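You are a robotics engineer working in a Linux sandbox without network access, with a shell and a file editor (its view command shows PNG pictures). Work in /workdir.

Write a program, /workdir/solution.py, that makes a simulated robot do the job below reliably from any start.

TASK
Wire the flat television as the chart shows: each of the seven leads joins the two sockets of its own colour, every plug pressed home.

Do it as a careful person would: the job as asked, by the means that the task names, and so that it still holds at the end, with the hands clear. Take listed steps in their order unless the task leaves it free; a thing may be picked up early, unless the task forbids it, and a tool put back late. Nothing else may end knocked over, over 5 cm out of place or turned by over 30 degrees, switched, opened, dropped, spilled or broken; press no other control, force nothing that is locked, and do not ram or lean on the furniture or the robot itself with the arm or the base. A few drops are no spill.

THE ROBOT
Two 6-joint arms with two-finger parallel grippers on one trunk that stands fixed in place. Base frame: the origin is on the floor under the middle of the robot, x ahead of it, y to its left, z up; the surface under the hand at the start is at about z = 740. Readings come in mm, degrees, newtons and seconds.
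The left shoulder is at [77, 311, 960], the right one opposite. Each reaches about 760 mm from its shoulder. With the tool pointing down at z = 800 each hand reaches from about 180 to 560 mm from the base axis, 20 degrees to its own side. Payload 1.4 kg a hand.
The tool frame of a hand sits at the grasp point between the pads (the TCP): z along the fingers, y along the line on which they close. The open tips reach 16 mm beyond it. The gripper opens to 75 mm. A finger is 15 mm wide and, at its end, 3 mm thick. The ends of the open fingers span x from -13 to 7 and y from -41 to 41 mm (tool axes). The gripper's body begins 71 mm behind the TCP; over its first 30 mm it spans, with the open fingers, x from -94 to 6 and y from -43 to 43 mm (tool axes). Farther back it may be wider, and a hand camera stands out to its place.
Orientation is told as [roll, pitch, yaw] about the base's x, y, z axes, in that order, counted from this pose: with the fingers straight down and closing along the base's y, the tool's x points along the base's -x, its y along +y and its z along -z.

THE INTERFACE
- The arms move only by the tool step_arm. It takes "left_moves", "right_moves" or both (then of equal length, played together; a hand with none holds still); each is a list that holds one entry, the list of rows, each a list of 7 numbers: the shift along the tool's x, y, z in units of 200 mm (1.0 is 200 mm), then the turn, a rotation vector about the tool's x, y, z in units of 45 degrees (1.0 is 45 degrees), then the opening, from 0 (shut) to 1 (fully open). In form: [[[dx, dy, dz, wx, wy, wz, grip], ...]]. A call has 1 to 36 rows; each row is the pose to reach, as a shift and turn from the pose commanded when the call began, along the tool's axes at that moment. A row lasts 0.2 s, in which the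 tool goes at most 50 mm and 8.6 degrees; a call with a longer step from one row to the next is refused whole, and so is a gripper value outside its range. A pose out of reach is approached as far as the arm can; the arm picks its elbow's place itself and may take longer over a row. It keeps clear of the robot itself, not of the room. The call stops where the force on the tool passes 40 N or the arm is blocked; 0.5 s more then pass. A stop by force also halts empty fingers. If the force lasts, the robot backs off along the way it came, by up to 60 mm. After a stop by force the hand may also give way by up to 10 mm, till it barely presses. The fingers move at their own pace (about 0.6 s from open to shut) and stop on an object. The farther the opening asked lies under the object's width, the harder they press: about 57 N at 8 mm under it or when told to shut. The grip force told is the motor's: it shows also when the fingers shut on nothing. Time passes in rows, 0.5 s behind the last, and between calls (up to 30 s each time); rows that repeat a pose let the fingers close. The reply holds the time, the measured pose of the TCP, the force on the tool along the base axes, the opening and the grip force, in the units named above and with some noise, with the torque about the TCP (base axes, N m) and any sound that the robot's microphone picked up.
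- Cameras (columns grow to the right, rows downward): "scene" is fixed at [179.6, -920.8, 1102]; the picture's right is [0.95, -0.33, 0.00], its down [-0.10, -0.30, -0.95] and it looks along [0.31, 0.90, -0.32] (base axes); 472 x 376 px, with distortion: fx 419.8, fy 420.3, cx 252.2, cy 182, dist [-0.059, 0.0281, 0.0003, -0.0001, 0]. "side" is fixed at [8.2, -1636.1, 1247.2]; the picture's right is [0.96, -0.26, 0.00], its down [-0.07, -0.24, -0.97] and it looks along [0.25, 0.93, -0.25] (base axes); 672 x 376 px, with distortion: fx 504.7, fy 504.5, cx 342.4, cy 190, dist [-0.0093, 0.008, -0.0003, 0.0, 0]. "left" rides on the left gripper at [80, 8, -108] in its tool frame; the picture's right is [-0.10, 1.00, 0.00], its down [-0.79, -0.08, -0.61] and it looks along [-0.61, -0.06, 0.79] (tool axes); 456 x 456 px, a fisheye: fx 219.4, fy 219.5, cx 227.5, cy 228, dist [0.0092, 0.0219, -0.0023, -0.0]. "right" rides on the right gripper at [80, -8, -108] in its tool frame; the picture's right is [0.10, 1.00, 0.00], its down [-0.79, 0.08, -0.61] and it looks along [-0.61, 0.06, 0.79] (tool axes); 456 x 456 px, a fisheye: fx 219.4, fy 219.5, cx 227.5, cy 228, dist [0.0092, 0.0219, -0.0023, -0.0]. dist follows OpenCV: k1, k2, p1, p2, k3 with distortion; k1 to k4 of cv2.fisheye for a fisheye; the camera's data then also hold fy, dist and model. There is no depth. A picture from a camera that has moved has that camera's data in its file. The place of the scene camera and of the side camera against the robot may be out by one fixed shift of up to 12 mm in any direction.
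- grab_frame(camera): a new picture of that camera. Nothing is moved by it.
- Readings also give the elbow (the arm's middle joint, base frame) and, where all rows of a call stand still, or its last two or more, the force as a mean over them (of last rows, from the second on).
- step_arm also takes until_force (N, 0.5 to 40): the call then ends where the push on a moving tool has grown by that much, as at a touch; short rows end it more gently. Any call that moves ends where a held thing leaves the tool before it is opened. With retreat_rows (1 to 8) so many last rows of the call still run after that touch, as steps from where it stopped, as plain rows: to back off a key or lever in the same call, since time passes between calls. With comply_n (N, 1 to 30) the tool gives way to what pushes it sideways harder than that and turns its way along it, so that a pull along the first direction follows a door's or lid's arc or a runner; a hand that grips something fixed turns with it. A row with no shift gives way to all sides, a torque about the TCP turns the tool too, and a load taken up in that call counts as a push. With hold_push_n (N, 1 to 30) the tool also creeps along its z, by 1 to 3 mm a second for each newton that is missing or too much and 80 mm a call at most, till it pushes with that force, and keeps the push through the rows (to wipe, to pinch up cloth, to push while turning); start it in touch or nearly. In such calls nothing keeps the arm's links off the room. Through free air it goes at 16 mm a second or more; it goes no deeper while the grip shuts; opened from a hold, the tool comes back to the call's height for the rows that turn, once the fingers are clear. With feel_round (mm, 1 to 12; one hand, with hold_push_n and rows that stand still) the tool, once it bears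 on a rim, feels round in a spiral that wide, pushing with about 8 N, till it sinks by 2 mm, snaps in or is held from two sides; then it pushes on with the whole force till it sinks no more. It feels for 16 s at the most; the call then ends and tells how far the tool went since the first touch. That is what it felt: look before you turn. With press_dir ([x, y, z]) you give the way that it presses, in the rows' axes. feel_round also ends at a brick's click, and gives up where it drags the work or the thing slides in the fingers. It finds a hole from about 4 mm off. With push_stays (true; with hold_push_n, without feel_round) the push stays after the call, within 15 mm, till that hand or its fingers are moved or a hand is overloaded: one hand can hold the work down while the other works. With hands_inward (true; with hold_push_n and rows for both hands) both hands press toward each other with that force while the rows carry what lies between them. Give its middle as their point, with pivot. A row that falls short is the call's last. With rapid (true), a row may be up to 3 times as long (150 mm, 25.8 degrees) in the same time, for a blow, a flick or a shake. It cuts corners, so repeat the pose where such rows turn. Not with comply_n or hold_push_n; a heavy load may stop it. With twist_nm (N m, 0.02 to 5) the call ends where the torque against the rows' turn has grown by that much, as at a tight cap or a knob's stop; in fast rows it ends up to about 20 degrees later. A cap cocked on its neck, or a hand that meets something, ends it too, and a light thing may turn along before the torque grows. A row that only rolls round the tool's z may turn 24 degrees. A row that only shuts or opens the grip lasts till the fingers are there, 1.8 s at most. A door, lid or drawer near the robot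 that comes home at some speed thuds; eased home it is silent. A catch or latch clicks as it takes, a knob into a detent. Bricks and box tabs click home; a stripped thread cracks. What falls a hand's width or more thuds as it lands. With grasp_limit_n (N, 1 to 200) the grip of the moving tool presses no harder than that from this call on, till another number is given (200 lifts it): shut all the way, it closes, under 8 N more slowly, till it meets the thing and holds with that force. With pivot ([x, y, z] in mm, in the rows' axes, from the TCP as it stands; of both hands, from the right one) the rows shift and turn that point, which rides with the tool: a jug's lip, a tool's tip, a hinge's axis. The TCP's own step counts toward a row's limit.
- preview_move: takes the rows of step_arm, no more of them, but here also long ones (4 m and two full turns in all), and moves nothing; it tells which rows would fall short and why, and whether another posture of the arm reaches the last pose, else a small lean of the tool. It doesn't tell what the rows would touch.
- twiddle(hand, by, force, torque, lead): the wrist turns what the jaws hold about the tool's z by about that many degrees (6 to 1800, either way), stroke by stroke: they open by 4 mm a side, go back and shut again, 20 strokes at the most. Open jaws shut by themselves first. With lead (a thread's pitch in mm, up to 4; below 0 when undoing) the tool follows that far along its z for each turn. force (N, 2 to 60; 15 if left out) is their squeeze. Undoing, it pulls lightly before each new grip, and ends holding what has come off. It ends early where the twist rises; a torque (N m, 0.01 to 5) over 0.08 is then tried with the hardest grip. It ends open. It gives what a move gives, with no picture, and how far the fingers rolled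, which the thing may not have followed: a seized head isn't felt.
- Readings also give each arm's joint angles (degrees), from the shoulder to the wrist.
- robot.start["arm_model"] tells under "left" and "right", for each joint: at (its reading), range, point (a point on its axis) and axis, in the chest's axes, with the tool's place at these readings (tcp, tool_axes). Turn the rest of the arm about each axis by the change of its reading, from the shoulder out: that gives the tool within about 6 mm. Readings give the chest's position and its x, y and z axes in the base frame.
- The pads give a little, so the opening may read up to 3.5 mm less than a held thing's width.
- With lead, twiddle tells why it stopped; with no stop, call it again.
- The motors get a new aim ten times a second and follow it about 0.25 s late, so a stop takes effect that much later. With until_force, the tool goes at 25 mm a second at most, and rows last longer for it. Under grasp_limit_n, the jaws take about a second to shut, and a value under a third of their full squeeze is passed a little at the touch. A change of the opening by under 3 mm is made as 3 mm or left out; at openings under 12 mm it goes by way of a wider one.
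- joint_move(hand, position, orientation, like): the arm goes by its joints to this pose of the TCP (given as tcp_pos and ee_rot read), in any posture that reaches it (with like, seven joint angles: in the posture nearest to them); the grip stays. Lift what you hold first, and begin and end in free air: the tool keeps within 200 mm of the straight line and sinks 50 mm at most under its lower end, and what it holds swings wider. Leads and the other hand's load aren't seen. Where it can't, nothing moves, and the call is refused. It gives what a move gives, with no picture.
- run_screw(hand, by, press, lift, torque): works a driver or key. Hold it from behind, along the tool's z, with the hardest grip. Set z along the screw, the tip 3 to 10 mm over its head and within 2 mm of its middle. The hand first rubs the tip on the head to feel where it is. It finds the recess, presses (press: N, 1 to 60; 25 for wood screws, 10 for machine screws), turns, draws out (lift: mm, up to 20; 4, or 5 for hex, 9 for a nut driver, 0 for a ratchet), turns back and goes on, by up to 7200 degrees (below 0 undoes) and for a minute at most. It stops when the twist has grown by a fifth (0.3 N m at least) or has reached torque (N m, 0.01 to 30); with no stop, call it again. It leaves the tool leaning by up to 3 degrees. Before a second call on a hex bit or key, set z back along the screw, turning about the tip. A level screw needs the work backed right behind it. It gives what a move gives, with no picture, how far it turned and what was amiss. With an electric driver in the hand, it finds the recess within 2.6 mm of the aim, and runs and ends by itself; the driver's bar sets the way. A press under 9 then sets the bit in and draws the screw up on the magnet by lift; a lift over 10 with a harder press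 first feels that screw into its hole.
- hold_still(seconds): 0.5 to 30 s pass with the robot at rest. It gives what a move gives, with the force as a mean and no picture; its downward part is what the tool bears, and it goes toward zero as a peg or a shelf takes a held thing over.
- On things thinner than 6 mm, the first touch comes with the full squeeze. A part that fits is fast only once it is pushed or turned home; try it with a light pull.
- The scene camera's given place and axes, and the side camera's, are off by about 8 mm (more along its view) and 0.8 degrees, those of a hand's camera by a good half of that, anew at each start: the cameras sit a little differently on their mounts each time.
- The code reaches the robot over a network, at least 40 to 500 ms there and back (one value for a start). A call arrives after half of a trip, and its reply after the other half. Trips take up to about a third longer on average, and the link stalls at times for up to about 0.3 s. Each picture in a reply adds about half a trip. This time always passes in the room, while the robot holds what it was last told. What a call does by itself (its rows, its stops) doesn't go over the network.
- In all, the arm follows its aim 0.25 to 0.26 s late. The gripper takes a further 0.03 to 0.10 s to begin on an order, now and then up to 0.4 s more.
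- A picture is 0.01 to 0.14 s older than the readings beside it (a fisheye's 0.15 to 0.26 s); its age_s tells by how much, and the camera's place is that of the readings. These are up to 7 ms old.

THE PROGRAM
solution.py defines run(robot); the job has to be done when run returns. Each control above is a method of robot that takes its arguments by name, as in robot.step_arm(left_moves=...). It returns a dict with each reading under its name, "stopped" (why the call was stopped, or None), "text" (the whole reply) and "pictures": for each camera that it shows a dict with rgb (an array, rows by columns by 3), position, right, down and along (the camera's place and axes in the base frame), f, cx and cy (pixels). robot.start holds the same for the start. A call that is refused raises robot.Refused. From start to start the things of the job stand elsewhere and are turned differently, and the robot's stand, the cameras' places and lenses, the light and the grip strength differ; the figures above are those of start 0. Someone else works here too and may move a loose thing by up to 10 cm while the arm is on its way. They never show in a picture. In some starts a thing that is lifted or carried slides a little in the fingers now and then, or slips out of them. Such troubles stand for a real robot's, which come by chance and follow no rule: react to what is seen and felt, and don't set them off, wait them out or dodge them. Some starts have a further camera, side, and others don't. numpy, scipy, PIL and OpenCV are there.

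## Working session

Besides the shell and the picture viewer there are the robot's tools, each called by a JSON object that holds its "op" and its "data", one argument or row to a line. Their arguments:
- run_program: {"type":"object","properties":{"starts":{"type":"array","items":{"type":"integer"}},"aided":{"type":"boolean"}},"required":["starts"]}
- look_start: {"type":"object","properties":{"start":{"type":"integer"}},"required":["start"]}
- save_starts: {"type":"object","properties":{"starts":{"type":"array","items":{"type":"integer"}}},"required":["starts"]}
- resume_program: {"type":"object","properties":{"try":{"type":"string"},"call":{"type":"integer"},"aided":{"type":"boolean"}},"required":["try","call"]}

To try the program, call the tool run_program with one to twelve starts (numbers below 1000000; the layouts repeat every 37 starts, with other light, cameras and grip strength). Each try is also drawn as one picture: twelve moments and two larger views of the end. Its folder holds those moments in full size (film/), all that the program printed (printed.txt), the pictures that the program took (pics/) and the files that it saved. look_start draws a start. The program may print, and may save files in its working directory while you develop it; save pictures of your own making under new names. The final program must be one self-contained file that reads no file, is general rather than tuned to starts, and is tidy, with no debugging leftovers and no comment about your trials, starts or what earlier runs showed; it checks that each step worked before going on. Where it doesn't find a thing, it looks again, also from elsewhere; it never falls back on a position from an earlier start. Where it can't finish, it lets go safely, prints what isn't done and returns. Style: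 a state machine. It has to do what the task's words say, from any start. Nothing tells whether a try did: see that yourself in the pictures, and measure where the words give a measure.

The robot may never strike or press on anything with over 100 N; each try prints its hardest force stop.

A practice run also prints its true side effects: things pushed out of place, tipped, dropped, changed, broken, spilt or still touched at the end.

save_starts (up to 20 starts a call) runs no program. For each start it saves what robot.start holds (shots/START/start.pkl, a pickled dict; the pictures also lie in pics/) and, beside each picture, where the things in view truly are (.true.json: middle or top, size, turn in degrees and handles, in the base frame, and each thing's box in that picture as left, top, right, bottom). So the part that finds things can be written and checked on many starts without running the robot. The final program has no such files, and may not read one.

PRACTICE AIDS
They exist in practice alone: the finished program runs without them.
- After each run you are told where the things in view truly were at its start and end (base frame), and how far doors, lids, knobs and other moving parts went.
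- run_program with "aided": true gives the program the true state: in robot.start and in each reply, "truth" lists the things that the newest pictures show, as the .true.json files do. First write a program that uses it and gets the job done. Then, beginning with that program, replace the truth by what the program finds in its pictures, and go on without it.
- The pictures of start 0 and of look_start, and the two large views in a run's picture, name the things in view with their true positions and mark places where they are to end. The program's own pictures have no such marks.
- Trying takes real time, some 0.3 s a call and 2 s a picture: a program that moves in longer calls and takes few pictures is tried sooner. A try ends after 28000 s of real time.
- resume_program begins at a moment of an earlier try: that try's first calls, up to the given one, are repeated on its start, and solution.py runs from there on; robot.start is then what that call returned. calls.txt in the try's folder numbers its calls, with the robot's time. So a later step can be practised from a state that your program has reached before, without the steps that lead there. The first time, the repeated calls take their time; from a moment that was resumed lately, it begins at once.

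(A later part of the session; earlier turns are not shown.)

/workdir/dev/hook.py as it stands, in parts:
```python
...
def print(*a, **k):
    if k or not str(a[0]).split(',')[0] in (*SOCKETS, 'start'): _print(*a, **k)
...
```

```bash
cd /workdir && cat dev/endview.py && python dev/endview.py 049 5 && python -c "
from PIL import Image; print(Image.open('v/a.png').size)"
```

```text
import sys,glob,os,cv2,numpy as np
run=sys.argv[1]; back=int(sys.argv[2]) if len(sys.argv)>2 else 1; ims=[]
for d in sorted(glob.glob(f'/workdir/runs/{run}_*'),key=lambda d:int(d.split('start')[1])):
    fs=sorted(glob.glob(d+'/pics/*.png'),key=lambda f:int(os.path.basename(f).split('_')[0]))
    im=cv2.imread(fs[-back])[10:270,60:400]; im=np.clip(im*(120/np.median(im)),0,255).astype(np.uint8)
    im=cv2.resize(im,None,fx=1.5,fy=1.5,interpolation=cv2.INTER_CUBIC)[::-1,::-1].copy()
    cv2.putText(im,d.split('start')[1],(5,25),0,.9,(255,255,255),2); ims.append(im)
while len(ims)%3: ims.append(0*ims[0])
cv2.imwrite('/workdir/v/a.png',np.vstack([np.hstack(ims[i:i+3]) for i in range(0,len(ims),3)]))
(1530, 1560)
```

View /workdir/v/a.png

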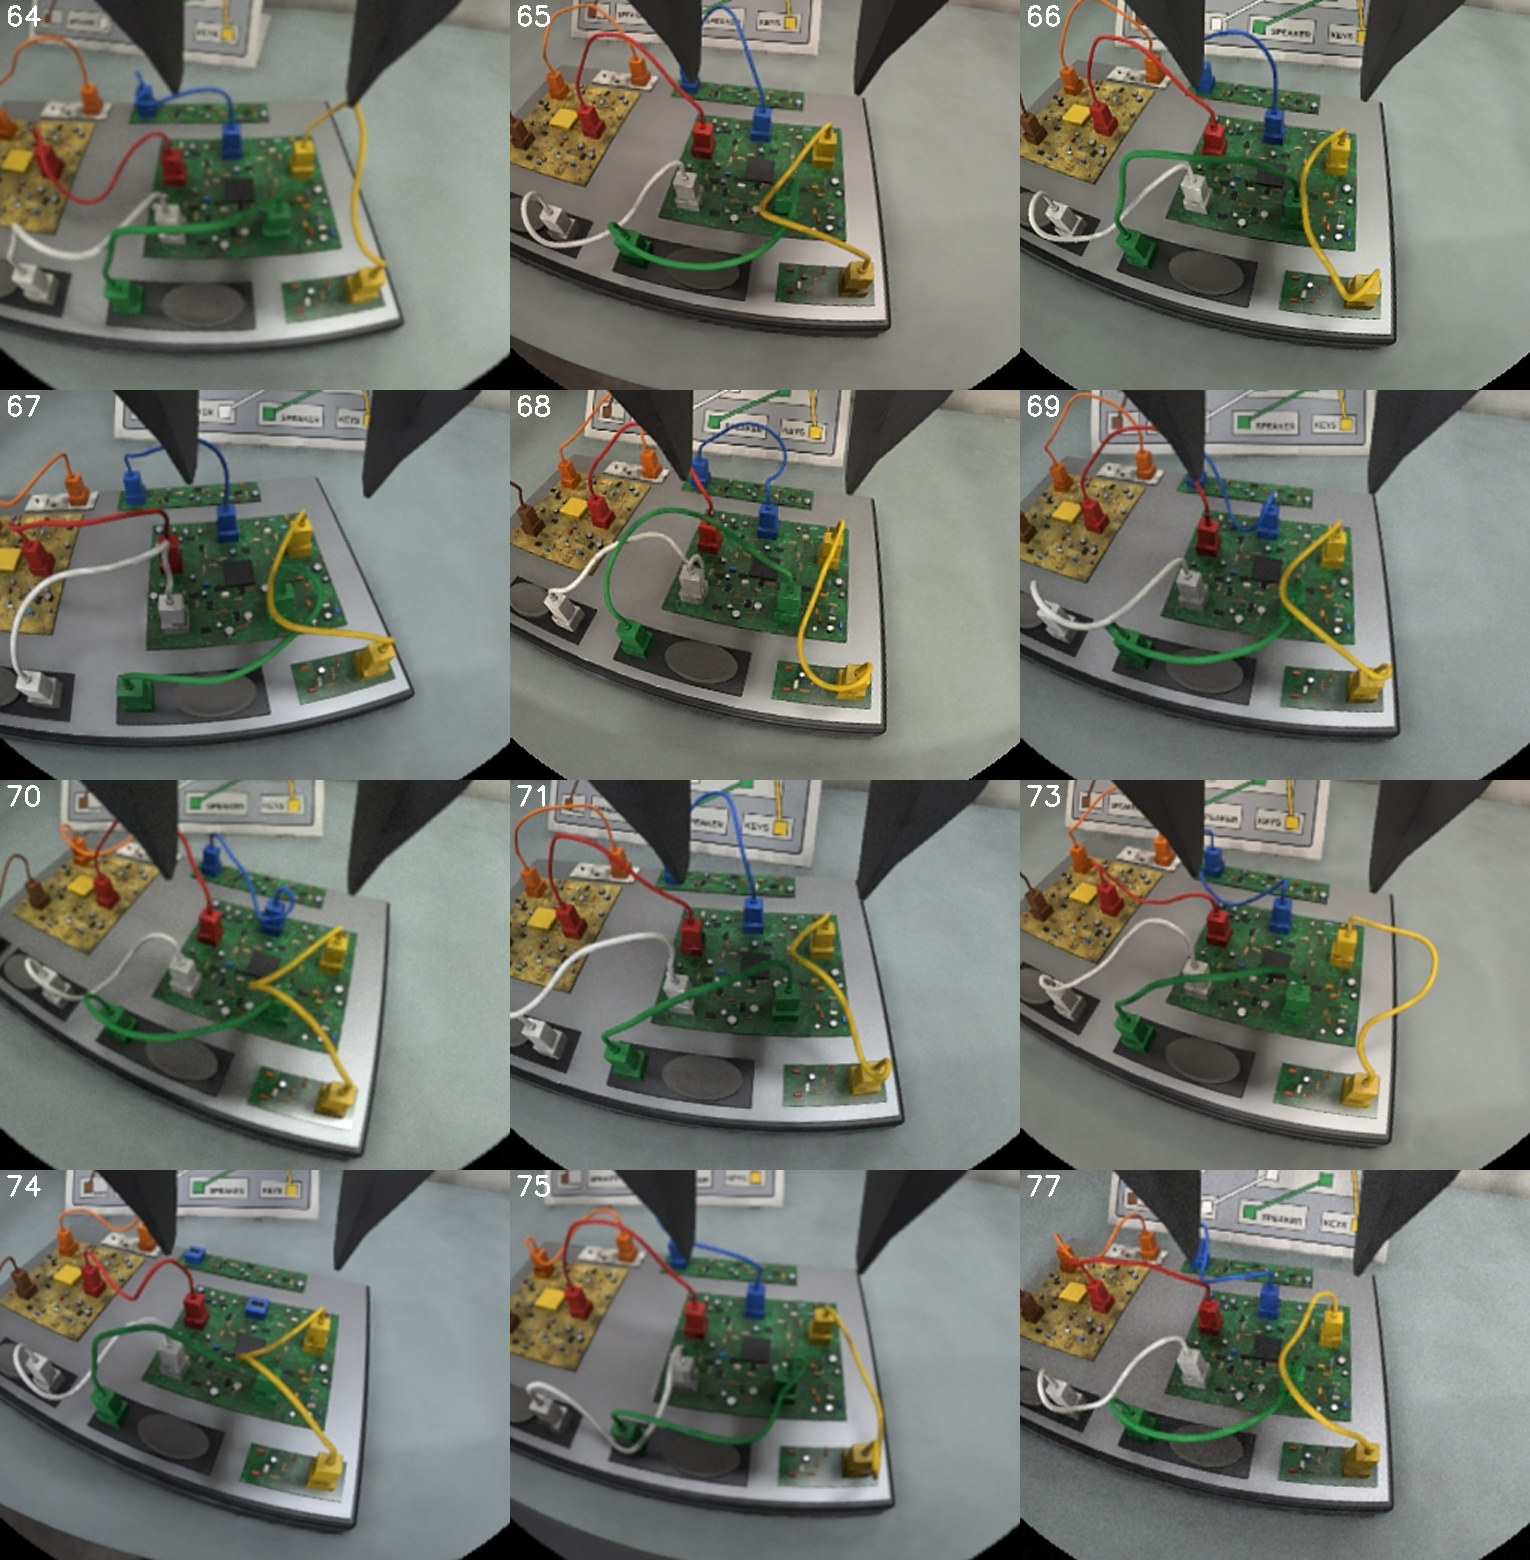

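View /workdir/runs/049_start74/film.png

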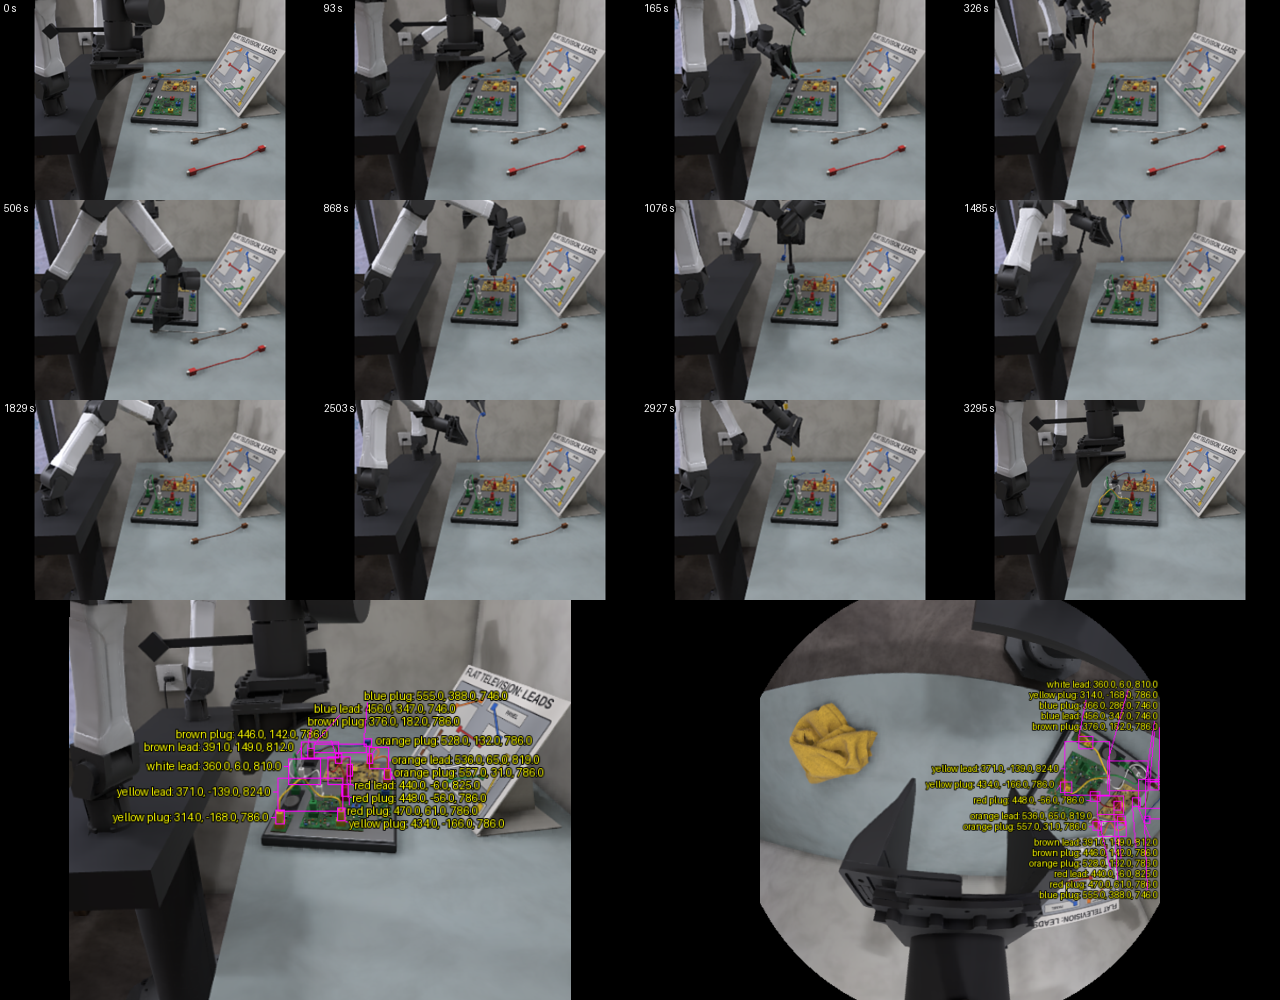

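```bash
cd /workdir && cat dev/pv.py; awk '$2>980 && $2<1400' runs/049_start74/calls.txt | sed -n '1p;$p'; ls runs/049_start74/pics | grep png | wc -l;  ls runs/049_start74/pics | grep png | sort -n | sed -n '230,330p' | tr '\n' ' '
```

```text
# pv.py RUNDIR from to step : contact sheet of a final-build run's pictures
import sys,glob,os,cv2,numpy as np,json
d='/workdir/runs/'+sys.argv[1].replace('_','_start'); a,b=int(sys.argv[2]),int(sys.argv[3]); st=int(sys.argv[4]) if len(sys.argv)>4 else 1
S=int(os.environ.get('S',260)); N=int(os.environ.get('N',6))
fs=sorted(glob.glob(d+'/pics/*.png'),key=lambda f:int(os.path.basename(f).split('_')[0]))
calls=[l.split() for l in open(d+'/calls.txt')]; grabs=[c for c in calls if c[3]=='grab_frame']
ims=[]
for f in [f for f in fs if a<=int(os.path.basename(f).split('_')[0])<=b][::st]:
    n=int(os.path.basename(f).split('_')[0]); im=cv2.imread(f); im=np.clip(im*(110/np.median(im)),0,255).astype(np.uint8)
    im=cv2.resize(im,(S,S),interpolation=cv2.INTER_AREA if S<456 else cv2.INTER_CUBIC)[::-1,::-1].copy()
    g=calls[n-1] if n else ['','']
    cv2.putText(im,f"{n}{os.path.basename(f).split('_')[1][0]} #{g[0]} {g[1]}",(3,14),0,.45,(0,255,255),1); ims.append(im)
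while len(ims)%N: ims.append(0*ims[0])
cv2.imwrite('/workdir/v/a.png',np.vstack([np.hstack(ims[i:i+N]) for i in range(0,len(ims),N)]))
488 980.2 s step_arm
690 1395.3 s grab_frame
611
618_right.png 622_right.png 624_right.png 626_right.png 629_right.png 632_right.png 634_right.png 636_right.png 639_right.png 642_right.png 645_right.png 647_right.png 651_right.png 654_right.png 656_right.png 660_right.png 662_right.png 664_right.png 667_right.png 670_right.png 673_right.png 676_right.png 679_right.png 682_right.png 685_right.png 689_right.png 696_left.png 698_left.png 701_left.png 703_left.png 705_left.png 707_left.png 709_left.png 713_left.png 716_right.png 720_right.png 723_right.png 726_right.png 729_right.png 732_right.png 735_right.png 738_right.png 741_right.png 745_right.png 748_right.png 750_right.png 754_right.png 757_right.png 759_right.png 761_right.png 764_right.png 766_right.png 768_right.png 770_right.png 772_right.png 774_right.png 776_right.png 778_right.png 780_right.png 787_right.png 791_right.png 794_right.png 797_right.png 800_right.png 803_right.png 806_right.png 809_right.png 812_right.png 816_right.png 819_right.png 822_right.png 825_right.png 828_right.png 831_right.png 835_right.png 838_right.png 841_right.png 848_left.png 850_left.png 853_left.png 855_left.png 857_left.png 859_left.png 863_left.png 866_right.png 869_right.png 872_right.png 876_right.png 879_right.png 882_right.png 884_right.png 886_right.png 889_right.png 892_right.png 894_right.png 896_right.png 899_right.png 901_right.png 903_right.png 907_right.png 909_right.png 
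```

```bash
cd /workdir && sed -n 104,290p src/e_cell.py; sed -n 140,230p src/d_move.py
```

```text
    def offering(self, holder, tool):
        """The cost of going to a stack of poses and holding the lead out there, and points on its free cable.

        A loose lead is best held well over the table, so that it would not fall to the floor if it slipped.
        """
        room, hold = self.room, self.holds[holder]
        posture, cable = Posture.at(holder, tool, 8), self.free_cable(holder, tool)
        way = forward(holder, np.linspace(posture.q, self.arms.joints(holder), 4, endpoint=False))
        cost = room.strain(posture) + room.strain(Posture.at(holder, tool @ shift(0, 0, -45), 26))
        cost += 0.3 * lack(posture.distance(cable[:, 4:], 2), 15)
        cost += 0.8 * hold.winding(way, next(iter(self.anchors()), place(way) - 200 * Z)).max(0)
        if self.anchors():
            return cost + 2 * lack(self.length() - curve_length(cable) + 5, 22), cable
        cost += lack(room.clearance(cable[:, -1]), 125) + lack(room.headroom(cable[:, -1]), 85)
        return cost + hold.draping(tool) + 0.6 * lack(room.from_edge(cable).min(-1), 150), cable

    def meeting(self, holder, tool, plug, wanted):
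        """For a stack of offers, and the poses that the plug may have in each: the other hand's cost and grip."""
        offer, pose = Posture.at(holder, tool, 8), plug @ inv(wanted.plug)
        postures = [Posture.at(OTHER[holder], pose @ shift(0, 0, -back), TAKE_GAP) for back in (0, 55)]
        return sum(self.room.strain(posture) + posture.jostling(offer) for posture in postures), pose

    def reaching(self, holder, tool, plug, wanted):
        """The same for a hanging plug, which gives way if the gripper's body meets its cable."""
        cost, pose = self.meeting(holder, tool, plug, wanted)
        if self.colour == "white":
            cost += 0.3 * self.room.before_chart(put(pose, [CAMERA])[..., 0, :], place(plug))
        start, way = self.holds[holder].outlet(tool)
        cable = cable_curve(start, 0.45 * way, place(plug) - PLUG_BACK * plug[..., :3, 2], -0.3 * plug[..., :3, 2], 17)
        return cost + 1.5 * lack(box_distance(put(inv(pose), cable), *BEHIND_FINGERS).min(-1), 22), pose

    def plan_offer(self, holder, wanted, seen=None):
        """The cost, and poses of the holder, of the plug that hangs from it, and of the other hand as it grips.

        The cable twists as the holder turns, which makes the plug's roll a matter of chance.
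        """
        hold, side, now = self.holds[holder], SIDE[holder], self.arms.tool(holder)
        drift = np.eye(4) if seen is None else inv(hold.far(now, self.colour)) @ seen
        usual, spread = np.array([350, 40 * side, 1040, -75 * side, 45, 0]), np.array([60, 70, 35, 35, 20, 55.0])
        spins = np.arange(-60, 91, 30)[:, None]

        def rate(x):
            tool = shift(x[:, :3]) @ attitude(*x[:, 3:].T)
            plug = hold.far(tool, self.colour) @ drift
            cost = self.offering(holder, tool)[0] + 0.004 * np.square((x - usual) / spread).sum(-1)
            spun = frame((turn(Z, spins) @ plug)[..., :3, :3], place(plug))
            grips, poses = self.reaching(holder, tool, np.concatenate([spun, spun @ turn(Z, 180)]), wanted)
            turned = norm((tool - now)[:, 2, :3])
            if seen is not None:
                cost += np.square((inverse(holder, tool)[0] - self.arms.joints(holder)) / 250).sum(-1)
                cost += 0.3 * np.square(turned)
            doubt = 1000 if seen is None else 10 + 35 * turned + 0.1 * norm(place(tool - now))
            chances = np.exp(-np.square(spins / doubt) / 2)
            risks = 1.2 * np.tanh(np.minimum(grips[:6], grips[6:]) / 1.2)
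            cost += (chances * risks).sum(0) / chances.sum(0) + 0.05 * grips.min(0)
            return cost, tool, plug, poses[grips.argmin(0), np.arange(len(x))]

        if seen is not None:
            return best_of(rate, [np.r_[place(now), attitude_angles(now)]], spread, 200)
        starts = [usual + [0, 0, 40, yaw * side, -5, roll * side] for yaw, roll in ((0, 0), (50, 110), (110, -70))]
        return best_of(rate, starts, spread, 100)

    def plan_grip(self, hand, wanted, plug):
        """The cost and pose of the best grip on a hanging plug; the pads square one that is a little askew."""
        askew = np.array([*product((-1, 0, 1), (-0.5, 0, 1), np.linspace(-1, 1, 7))])
        turns = askew * [12, 8, 10 if wanted.wide else 16] @ turn(Z, 0 if wanted.wide else 90)[:3, :3]
        plugs = np.concatenate([plug @ turn(Z, roll) @ turn(-turns) for roll in (0, 180)])
        costs, poses = self.reaching(OTHER[hand], self.arms.tool(OTHER[hand])[None], plugs[:, None], wanted)
        costs = costs[:, 0] + np.tile(np.square(askew) @ [0.3, 0.2, 0.2], 2)
        best = np.argmin(costs + 0.05 * np.square(poses[:, 0] - self.arms.tool(hand))[:, :3, :3].sum((1, 2)))
        return costs[best], poses[best, 0]

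    def plan_pass(self, holder, wanted):
        """The cost, and poses of the holder and of the other hand as that takes the plug out of its fingers.

        The cable must neither hide the plug from that hand nor be in its way, nor hang back between its fingers.
        """
        hold, side, anchors = self.holds[holder], SIDE[holder], self.anchors()
        usual = np.r_[anchors[0] + 140 * Z if anchors else (350, 0, 1040), -75 * side, 60, 0]

        def rate(x):
            tool = shift(x[:, :3]) @ attitude(*x[:, 3:].T)
            cost, cable = self.offering(holder, tool)
            grips, poses = self.meeting(holder, tool, tool @ hold.plug @ turn(Z, [[0], [180]]), wanted)
            eye = put(poses, [CAMERA - 20 * Z])
            sight = eye + np.linspace(0, 0.8, 5)[:, None] * (put(tool, [place(hold.plug)]) - eye)
            grips += 0.5 * lack(norm(cable[:, 2:, None] - sight[:, :, None]).min((2, 3)), 30)
            grips += 0.3 * np.tanh(lack(Posture.at(OTHER[holder], poses, TAKE_GAP).distance(cable[:, 3:], 2), 15))
            grips += 1.5 * wanted.winding(poses, cable[:, -1])
            grips += 0.4 * (wanted.tilt > 0 and not anchors) * ramp(-poses[..., 2, 0], 0.38, 0.5)
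            cost += grips.min(0) + np.square((inverse(holder, tool)[0] - self.arms.joints(holder)) / 400).sum(-1)
            return cost, tool, poses[grips.argmin(0), np.arange(len(x))]

        starts = [usual + [0, 0, 0, yaw * side, 0, roll] for yaw in (-25, 40) for roll in (-110, 0, 110)]
        return best_of(rate, starts, np.array([70, 70, 30, 30, 25, 45.0]), 160)

    def plan_pick(self, hand, view, plug, wide, effort):
        """The cost, pose and hold of the best grip on a lying plug; effort(hand, hold) is what a hold leaves to do."""
        room, pitch = self.room, np.degrees(np.arcsin(-plug[2, 2])) * (abs(plug[2, 2]) > 0.35)
        tilts = np.r_[54:127:11] if pitch else np.r_[54:127:11, -100:-49:10]
        holds = [Hold.usual(wide, tilt) for tilt in tilts]
        flat = shift(place(plug)) @ turn(Z, heading(plug[:3, 2])) @ turn(Y, 90 + pitch) @ turn(Z, 90 * (not wide))
        roll = roll_between(flat, plug)
        rolls = 180 * (tilts > 0) + 0.6 * roll * (abs(roll) > 28)
        tool = flat @ turn(Z, rolls) @ inv(np.array([hold.plug for hold in holds]))
        posture = Posture.at(hand, tool, PICK_GAP)
        fingers = put(tool, [(x, y, z) for x, _, z, _ in FINGER_BALLS[:6] for y in (-19, -15, -11, 11, 15, 19)])
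        under = fingers * [1, 1, 0] + (plug[2, 3] - 2) * Z
        crowded = (clutter(view, self.colour, under) * ramp(fingers[..., 2] - plug[2, 3], 16, 4)).sum(-1)
        if room.off_tv(place(plug)) < 0:
            beside = posture.distance(put(room.tv, [(*xy, -5) for pair in SOCKETS.values() for xy in pair]), 11)
        else:
            beside = (room.clearance(posture.balls, False) - RADII).min(-1)
        cost = (room.strain(posture, 12, FINGERS) + room.strain(Posture.at(hand, shift(0, 0, 60) @ tool, PICK_GAP))
                + 3 * lack(beside, 6) + np.tanh(crowded / 6) + np.square((np.abs(tilts) + pitch - 85) / 90)
                + [effort(hand, hold) for hold in holds])
        best = np.argmin(cost)
        return cost[best], tool[best], holds[best]

    def plan_glance(self, hand, tool, plug, grip, aside=True):
        """A pose near a grip from which the hand sees the plug that hangs from the other tool, clear of the fingers.

        From aside, it sees the tilt that the plug would have in that grip.
        """
        x = np.array([*product((0, -25, -50), range(-70, 71, 35), (-60, -85), range(-70, 71, 10))], float)
        poses = plug @ turn(Z, x[:, 3]) @ inv(plug) @ grip @ shift(x[:, :3])
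        posture, holder, eye = Posture.at(hand, poses, TAKE_GAP), Posture.at(OTHER[hand], tool, 8), put(poses, [CAMERA])
        sight = eye + np.linspace(0, 0.8, 7)[:, None] * (place(plug) - eye)
        cost = (self.room.strain(posture) + posture.crowding(holder, 25) + lack(holder.distance(sight, 0), 20)
                + lack(posture.distance(self.free_cable(OTHER[hand], tool)[4:], 2), 45)
                + 4 * aside * lack(np.abs(unit(place(plug) - eye[:, 0]) @ grip[:3, 1]), 0.85)
                + np.square((x + [50, 0, 70, 0]) / [90, 400, 200, 200]).sum(-1))
        return poses[np.argmin(cost)]

    def plan_lowering(self, hand, tool):
        """A pose in which a hand's end of the lead hangs almost straight down from the other hand at this pose."""
        hold, other, now = self.holds[hand], self.holds[OTHER[hand]], {name: self.arms.joints(name) for name in HANDS}
        keeper, (start, out) = Posture.at(OTHER[hand], tool, 2), other.outlet(tool)
        length, spread = cable_length(self.colour), np.array([40, 40, 10, 10, 120.0])

        def rate(x):
            line = shift(start) @ DOWN @ turn(x[:, :3] * [1, 1, 0])
            bend = np.arccos(np.clip(line[:, :3, 2] @ out, -1, 1))
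            plug = (line @ shift(0, 0, length - 25 - 20 * (bend - np.sin(bend)))
                    @ turn(x[:, 2:] * [1, 1, 0]) @ turn(Z, x[:, 4]) @ shift(0, 0, PLUG_BACK))
            pose = plug @ inv(hold.plug)
            postures = [Posture.at(hand, pose @ shift(0, 0, -back), 26) for back in (0, 45)]
            cost = 1.5 * sum(self.room.strain(posture) + keeper.crowding(posture) for posture in postures)
            cost += lack(self.room.headroom(place(plug)), 60) + 0.04 * np.square(x[:, :4] / spread[:4]).sum(-1)
            cost += lack(keeper.distance(put(line, np.outer((0.3, 0.5, 0.7), length * Z)), 2), 10)
            for share in (0.35, 0.65):
                on_the_way = {posture.hand: forward(posture.hand, share * posture.q + (1 - share) * now[posture.hand])
                              for posture in (keeper, postures[0])}
                cost += self.looping(on_the_way) / 2
            return cost + np.square((postures[0].q - now[hand]) / 500).sum(-1), pose

        return best_of(rate, np.outer(range(0, 360, 90), np.eye(5)[4]), spread, 120)[1]

    def plan_escort(self, berth, sides, slack=15):
        """The pose in which the helper keeps its end of the lead slack while the other hand seats its plug.

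        A hand turns outward by way of pointing ahead, so the cable stays unwound if the helper keeps to its far side.
        """
        helper, tv = OTHER[berth.hand], self.room.tv
        busy = [berth.postures(tv, lean).q for lean in sides]
        busy += [berth.aims(tv, np.outer((12, 30), berth.thrust(tv)[1])).q]
        busy += [berth.aims(tv, berth.cornering(np.sign(lean)), LEAN, lean).q for lean in sides]
        busy, hold = Posture(berth.hand, np.vstack(busy)[:, None], 22), self.holds[helper]
        back = place(berth.seated(tv)) + PLUG_BACK * Z
        usual = np.r_[back + [150 * berth.outward, 80 * SIDE[helper], 110], -75 * SIDE[helper], 60, 0]
        spread = np.array([55, 55, 30, 35, 22, 45.0])

        def cost(x):
            tool = shift(x[:, :3]) @ attitude(*x[:, 3:].T)
            posture = Posture.at(helper, tool, self.arms.opening[helper])
            cable = cable_curve(*hold.outlet(tool), back, Z)
            spare = self.length() - curve_length(cable)
            return (self.room.strain(posture) + posture.crowding(busy, 50).max(0) + 2 * lack(spare + 20 - slack, 20)
                    + hold.winding(tool, back) + berth.hold.winding(busy.tool, cable[:, 0]).max(0)
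                    + lack(self.room.headroom(place(tool @ hold.plug)), 60)
                    + 0.02 * np.square((x - usual) / spread).sum(-1))

        x, _ = optimise(cost, usual, spread)
        return shift(x[:3]) @ attitude(*x[3:])



    def glide(self, hand, *poses, step=25.0):
        self.sweep({hand: list(inverse(hand, np.array(poses))[0])}, step, firm=True)

    def run_up(self, hand, pose, start):
        """The joint steps from a pose back to a start, each long enough to take up the joint's play."""
        away = inverse(hand, start)[0] - inverse(hand, pose)[0]
        return np.where(away < 0, -1, 1) * np.maximum(np.abs(away), PLAY)

    def close_in(self, hand, pose, away):
        """Reach a pose closely: back off, then creep up, so that friction acts the same way each time."""
        goal, drag = inverse(hand, pose)[0], -np.sign(away) * FRICTION
        creep = [goal + drag + away * share for share in (0.85, 0.6, 0.38, 0.2, 0.08, 0)]
        self.sweep({hand: [goal + away - drag] * 2 + creep}, 20, hold=2)
        self.sag[hand] = np.clip(self.sag[hand] + 0.6 * (goal - self.joints(hand)), SAG - 2.5 * PLAY, SAG + 2.5 * PLAY)

    def push(self, hand, *stages):
        """Lead the soft joints beyond poses, so that the hand presses; a stage is (pose, point, force, rows)."""
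        aims = [self.aim[hand] - self.sag[hand]]
        for pose, point, force, rows in stages:
            q = inverse(hand, pose)[0]
            aims += list(np.linspace(aims[-1], q + pressing(hand, q, point, force), rows + 1)[1:])
        self.sweep({hand: aims[1:]}, hold=2, firm=True)

    def grip(self, hand, opening):
        self.opening[hand] = opening
        self.play({hand: [self.aim[hand]] * 6})
```

```bash
cd /workdir && S=195 N=8 python dev/pv.py 049_74 500 720 2
```

```text
(no output)
```

View /workdir/v/a.png

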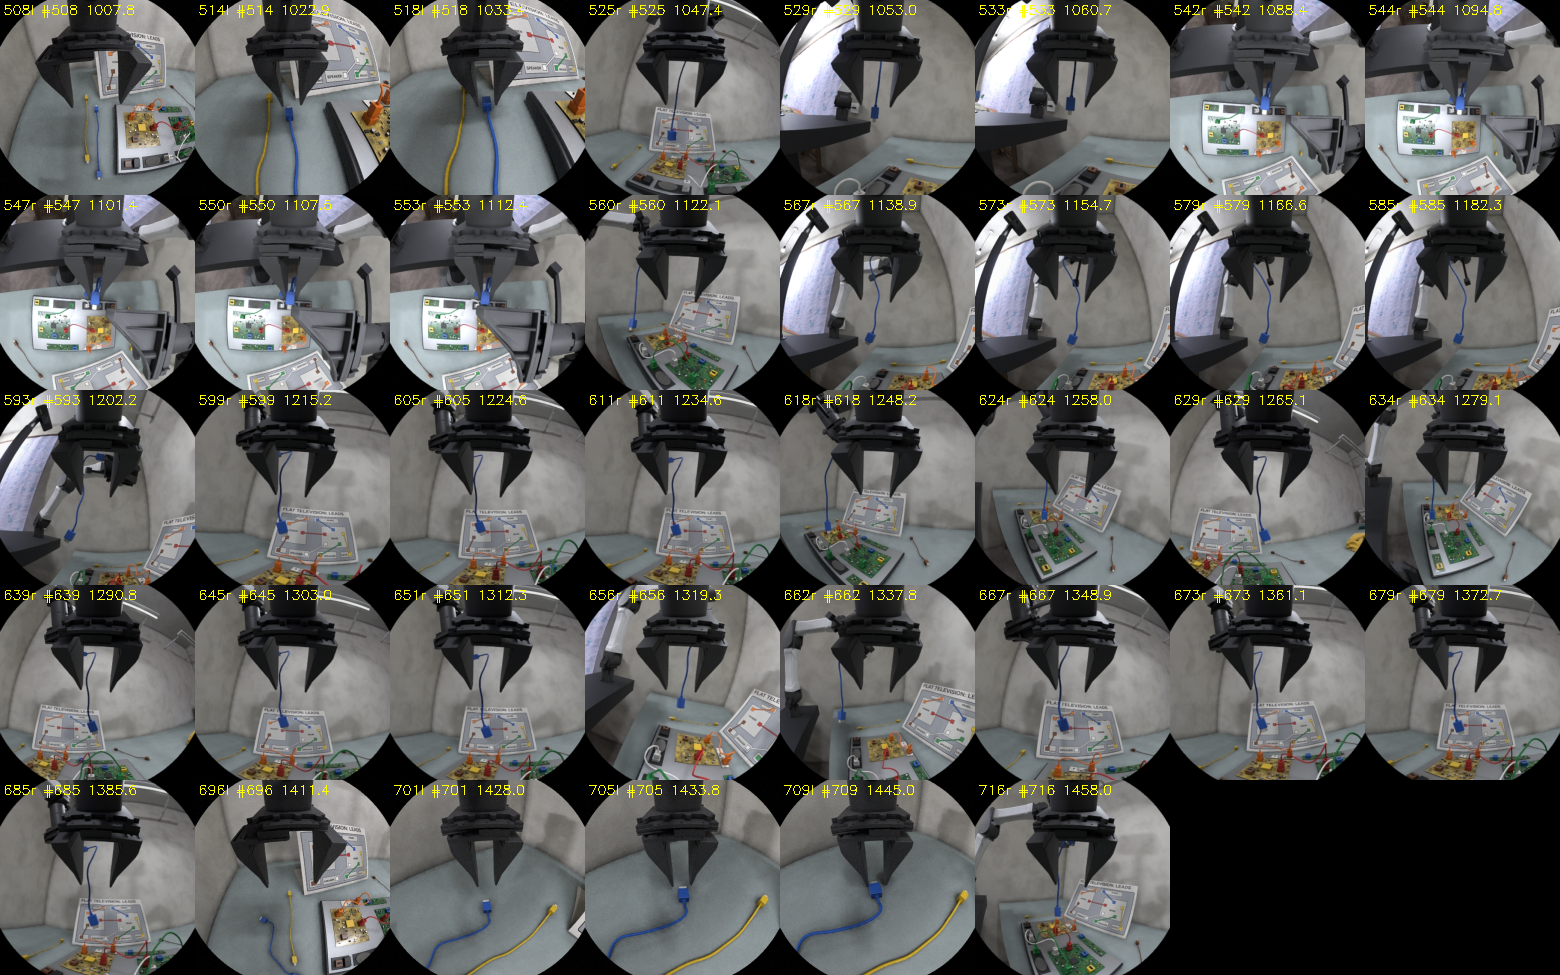

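```bash
cd /workdir && sed -n '/^class Hold/,/^class Berth/p' src/c_plan.py | head -230; cat /tmp/t8.py
```

```text
class Hold:
    """How a hand holds a plug: the plug's pose in the tool's frame, and the tilt of its axis against the fingers.

    A plug is seated with a hold on its body.  The other hand can take it from there by its tongue, and hand it back.
    A hold may prove unfit to "seat" the plug, to "pass" it on, or to "hang" the lead from.
    """

    def __init__(self, plug, unfit=()):
        self.plug, self.unfit = plug, unfit
        self.tilt = np.degrees(np.arctan2(plug[0, 2], plug[2, 2]))
        self.wide = abs(roll_between(turn(Y, self.tilt), plug)) < 45
        self.front = put(inv(plug), [FINGER[3]])[0, 2]
        self.part = "body" if 0 < self.tilt < 105 and self.front < 11 else None
        if self.tilt < 0 and self.front > 6.5:
            self.part = "tongue"

    @classmethod
    @cache
    def usual(cls, wide, tilt):
        slant = abs(tilt - TONGUE_TILT)
        steepness = ramp(abs(tilt), 90, FLAT_TILT)
        middle = (17 + slant / 10, 0, 7.5) if slant < 12 else (2 + 1.5 * steepness, 0, 10.5 + 2 * steepness)
        return cls(shift(middle) @ turn(Y, tilt) @ turn(Z, 0 if wide else 90))

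    def squared(self, wide):
        """This hold once the pads have shut flat on the plug."""
        return Hold(shift(place(self.plug) * [1, 0, 1]) @ turn(Y, self.tilt) @ turn(Z, 0 if wide else 90))

    def unfit_to(self, *uses):
        return Hold(self.plug, self.unfit + uses)

    def suits(self, wanted, slack=0):
        """Whether this hold does for the one that is wanted."""
        aside = norm(place(inv(wanted.plug) @ self.plug)[:2])
        if "seat" in self.unfit or self.part != wanted.part or aside > 7 + slack:
            return False
        if self.part == "tongue":
            return self.front < 15
        return (self.wide == wanted.wide and -3 - slack < self.front < 8.5 + slack
                and 0.7 < self.tilt / wanted.tilt < 1.2 + slack / 20)

    def fills(self, gap):
        """Whether the fingers' gap is what it should be with this hold."""
        low = (10 if self.wide else 4.2) if self.part == "tongue" else (13.6 if self.wide else 10.5)
        return low < gap < (16.8 if self.wide else 13.6)

    def outlet(self, tool):
        """Where the cable leaves the plug, and in which direction."""
        plug = tool @ self.plug
        return place(plug) - PLUG_BACK * plug[..., :3, 2], -plug[..., :3, 2]

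    def draping(self, tool):
        """The cost of an attitude in which the cable has to bend far, or would come to rest on the hand."""
        up, angle = tool[..., 2, :3], np.radians(abs(self.tilt) - 10)
        clear = up @ [np.sign(self.tilt) * np.cos(angle), 0, -np.sin(angle)]
        clear = clear + np.clip((abs(self.tilt) - FLAT_TILT) / 55, 0, 0.7)
        return lack(clear, 0.7) + 0.15 * np.square(up[..., 1]) + 0.25 * lack(1 - self.outlet(tool)[1][..., 2], 1)

    def winding(self, tool, end):
        """The cost of the cable's other end lying behind the fingers, so that it might wind round one (0 to 1)."""
        x, _, z = np.moveaxis(unit(put(inv(tool), end[..., None, :])[..., 0, :] - place(self.plug)), -1, 0)
        x = x * np.sign(self.tilt)
        behind = np.clip(np.arctan2(z, x), -np.pi / 2, 0.17)
        return np.square(ramp(x * np.cos(behind) + z * np.sin(behind), 0.62, 1))

    def far(self, tool, colour):
        """The far plug's pose when it hangs free."""
        start, way = self.outlet(tool)
        angle = np.arccos(np.clip(-way[..., 2:], -1, 1))
        drop = cable_length(colour) + PLUG_BACK - 2 * BEND * (1 - np.cos(angle / 2))
        at = start + unit(way * [1, 1, 0]) * 2 * BEND * np.sin(angle / 2) - drop * Z
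        rot = turn(unit(np.cross(way, -Z)), np.degrees(angle[..., 0])) @ tool @ self.plug @ turn(X, 180)
        return frame(rot[..., :3, :3], at)


@cache
def route(holds, goals, kinked, depth=5):
    """How the hands get from their holds to seating the plugs: the effort, and the take that comes first, if any.

    A goal is the hand and the hold that seat a plug.  A take is (hand, hold, hanging): that hand takes the plug that
    hangs from the other hand, or the one in its fingers.
    """
    if not goals:
        return 0, None
    routes, loose, easy = [(np.inf, None)], len(goals) == 2, Hold.usual(False, EASY_TILT)
    for hand, own, offered in zip(HANDS, holds, holds[::-1]):
        takes, body = [], dict(goals[::-1]).get(hand, easy)
        hangs = loose and offered and "hang" not in offered.unfit
        if hand == goals[0][0] and own and own.suits(body) and (hangs or not loose):
            routes.append((route((None, offered)[::SIDE[hand]], goals[1:], kinked, 2)[0], None))
        if offered and offered.part and "pass" not in offered.unfit:
            other_part = body if offered.part == "tongue" else Hold.usual(True, TONGUE_TILT)
            takes.append((0.2 if loose else 0.25, other_part, None))
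        if hangs:
            takes.append((0.35 + 0.3 * kinked, easy, offered))
        if hangs and body.tilt > STEEP_TILT + 1:
            takes.append((0.4 + 0.9 * kinked, body, offered))
        for effort, hold, kept in takes if depth else ():
            rest = route((hold, kept)[::SIDE[hand]], goals, kinked, depth - 1)[0]
            routes.append((effort + 0.15 * bool(own) + rest, (hand, hold, bool(kept))))
    return min(routes, key=lambda way: way[0])


def pressing(hand, q, point, force):
    """How far the joints' aims have to lead for a force at a point."""
    return np.degrees(force @ jacobian(hand, q, point)[:3] / JOINT_STIFFNESS)


class Berth:
import sys; sys.path.insert(0,'/workdir/dev')
from u import *
import lib
from multiprocessing import Pool
def tvs():
    if os.path.exists('/tmp/tvs.pkl'): return pickle.load(open('/tmp/tvs.pkl','rb'))
    out={}
    for d in sorted(glob.glob('/workdir/runs/0[34]*_start*/L.pkl')):
        s=int(d.split('start')[1].split('/')[0])%37
        try: L=pickle.load(open(d,'rb'))
        except Exception: continue
        r=next((r for r in L if r['state']=='fetch'),None)
        if r: out[s]=r['tv']
    pickle.dump(out,open('/tmp/tvs.pkl','wb')); return out
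def plan(tv):
    room=Room(); room.tv=tv; out=[]
    for c in plan_order(room):
        cost,a,b=wirings(room,c)[0]; f=lambda b:f"{b.hand[0]}{b.index}{ {-90:'<',0:'^',90:'>'}[b.yaw]}{'s' if b.steep else ''}"
        out.append(f"{c[:3]}:{f(a)},{f(b)}={cost:.1f}"); room.seated|={(c,0),(c,1)}
    return ' '.join(out)
if __name__=='__main__':
    T=tvs(); keys=sorted(T)
    with Pool(os.cpu_count()) as p: R=p.map(plan,[T[k] for k in keys])
    for k,r in zip(keys,R): print(k,untwist(T[k])[[0,1,5]].round(),r)
```

```bash
cd /workdir && S=195 N=8 python dev/pv.py 049_74 716 1330 5
```

```text
(no output)
```

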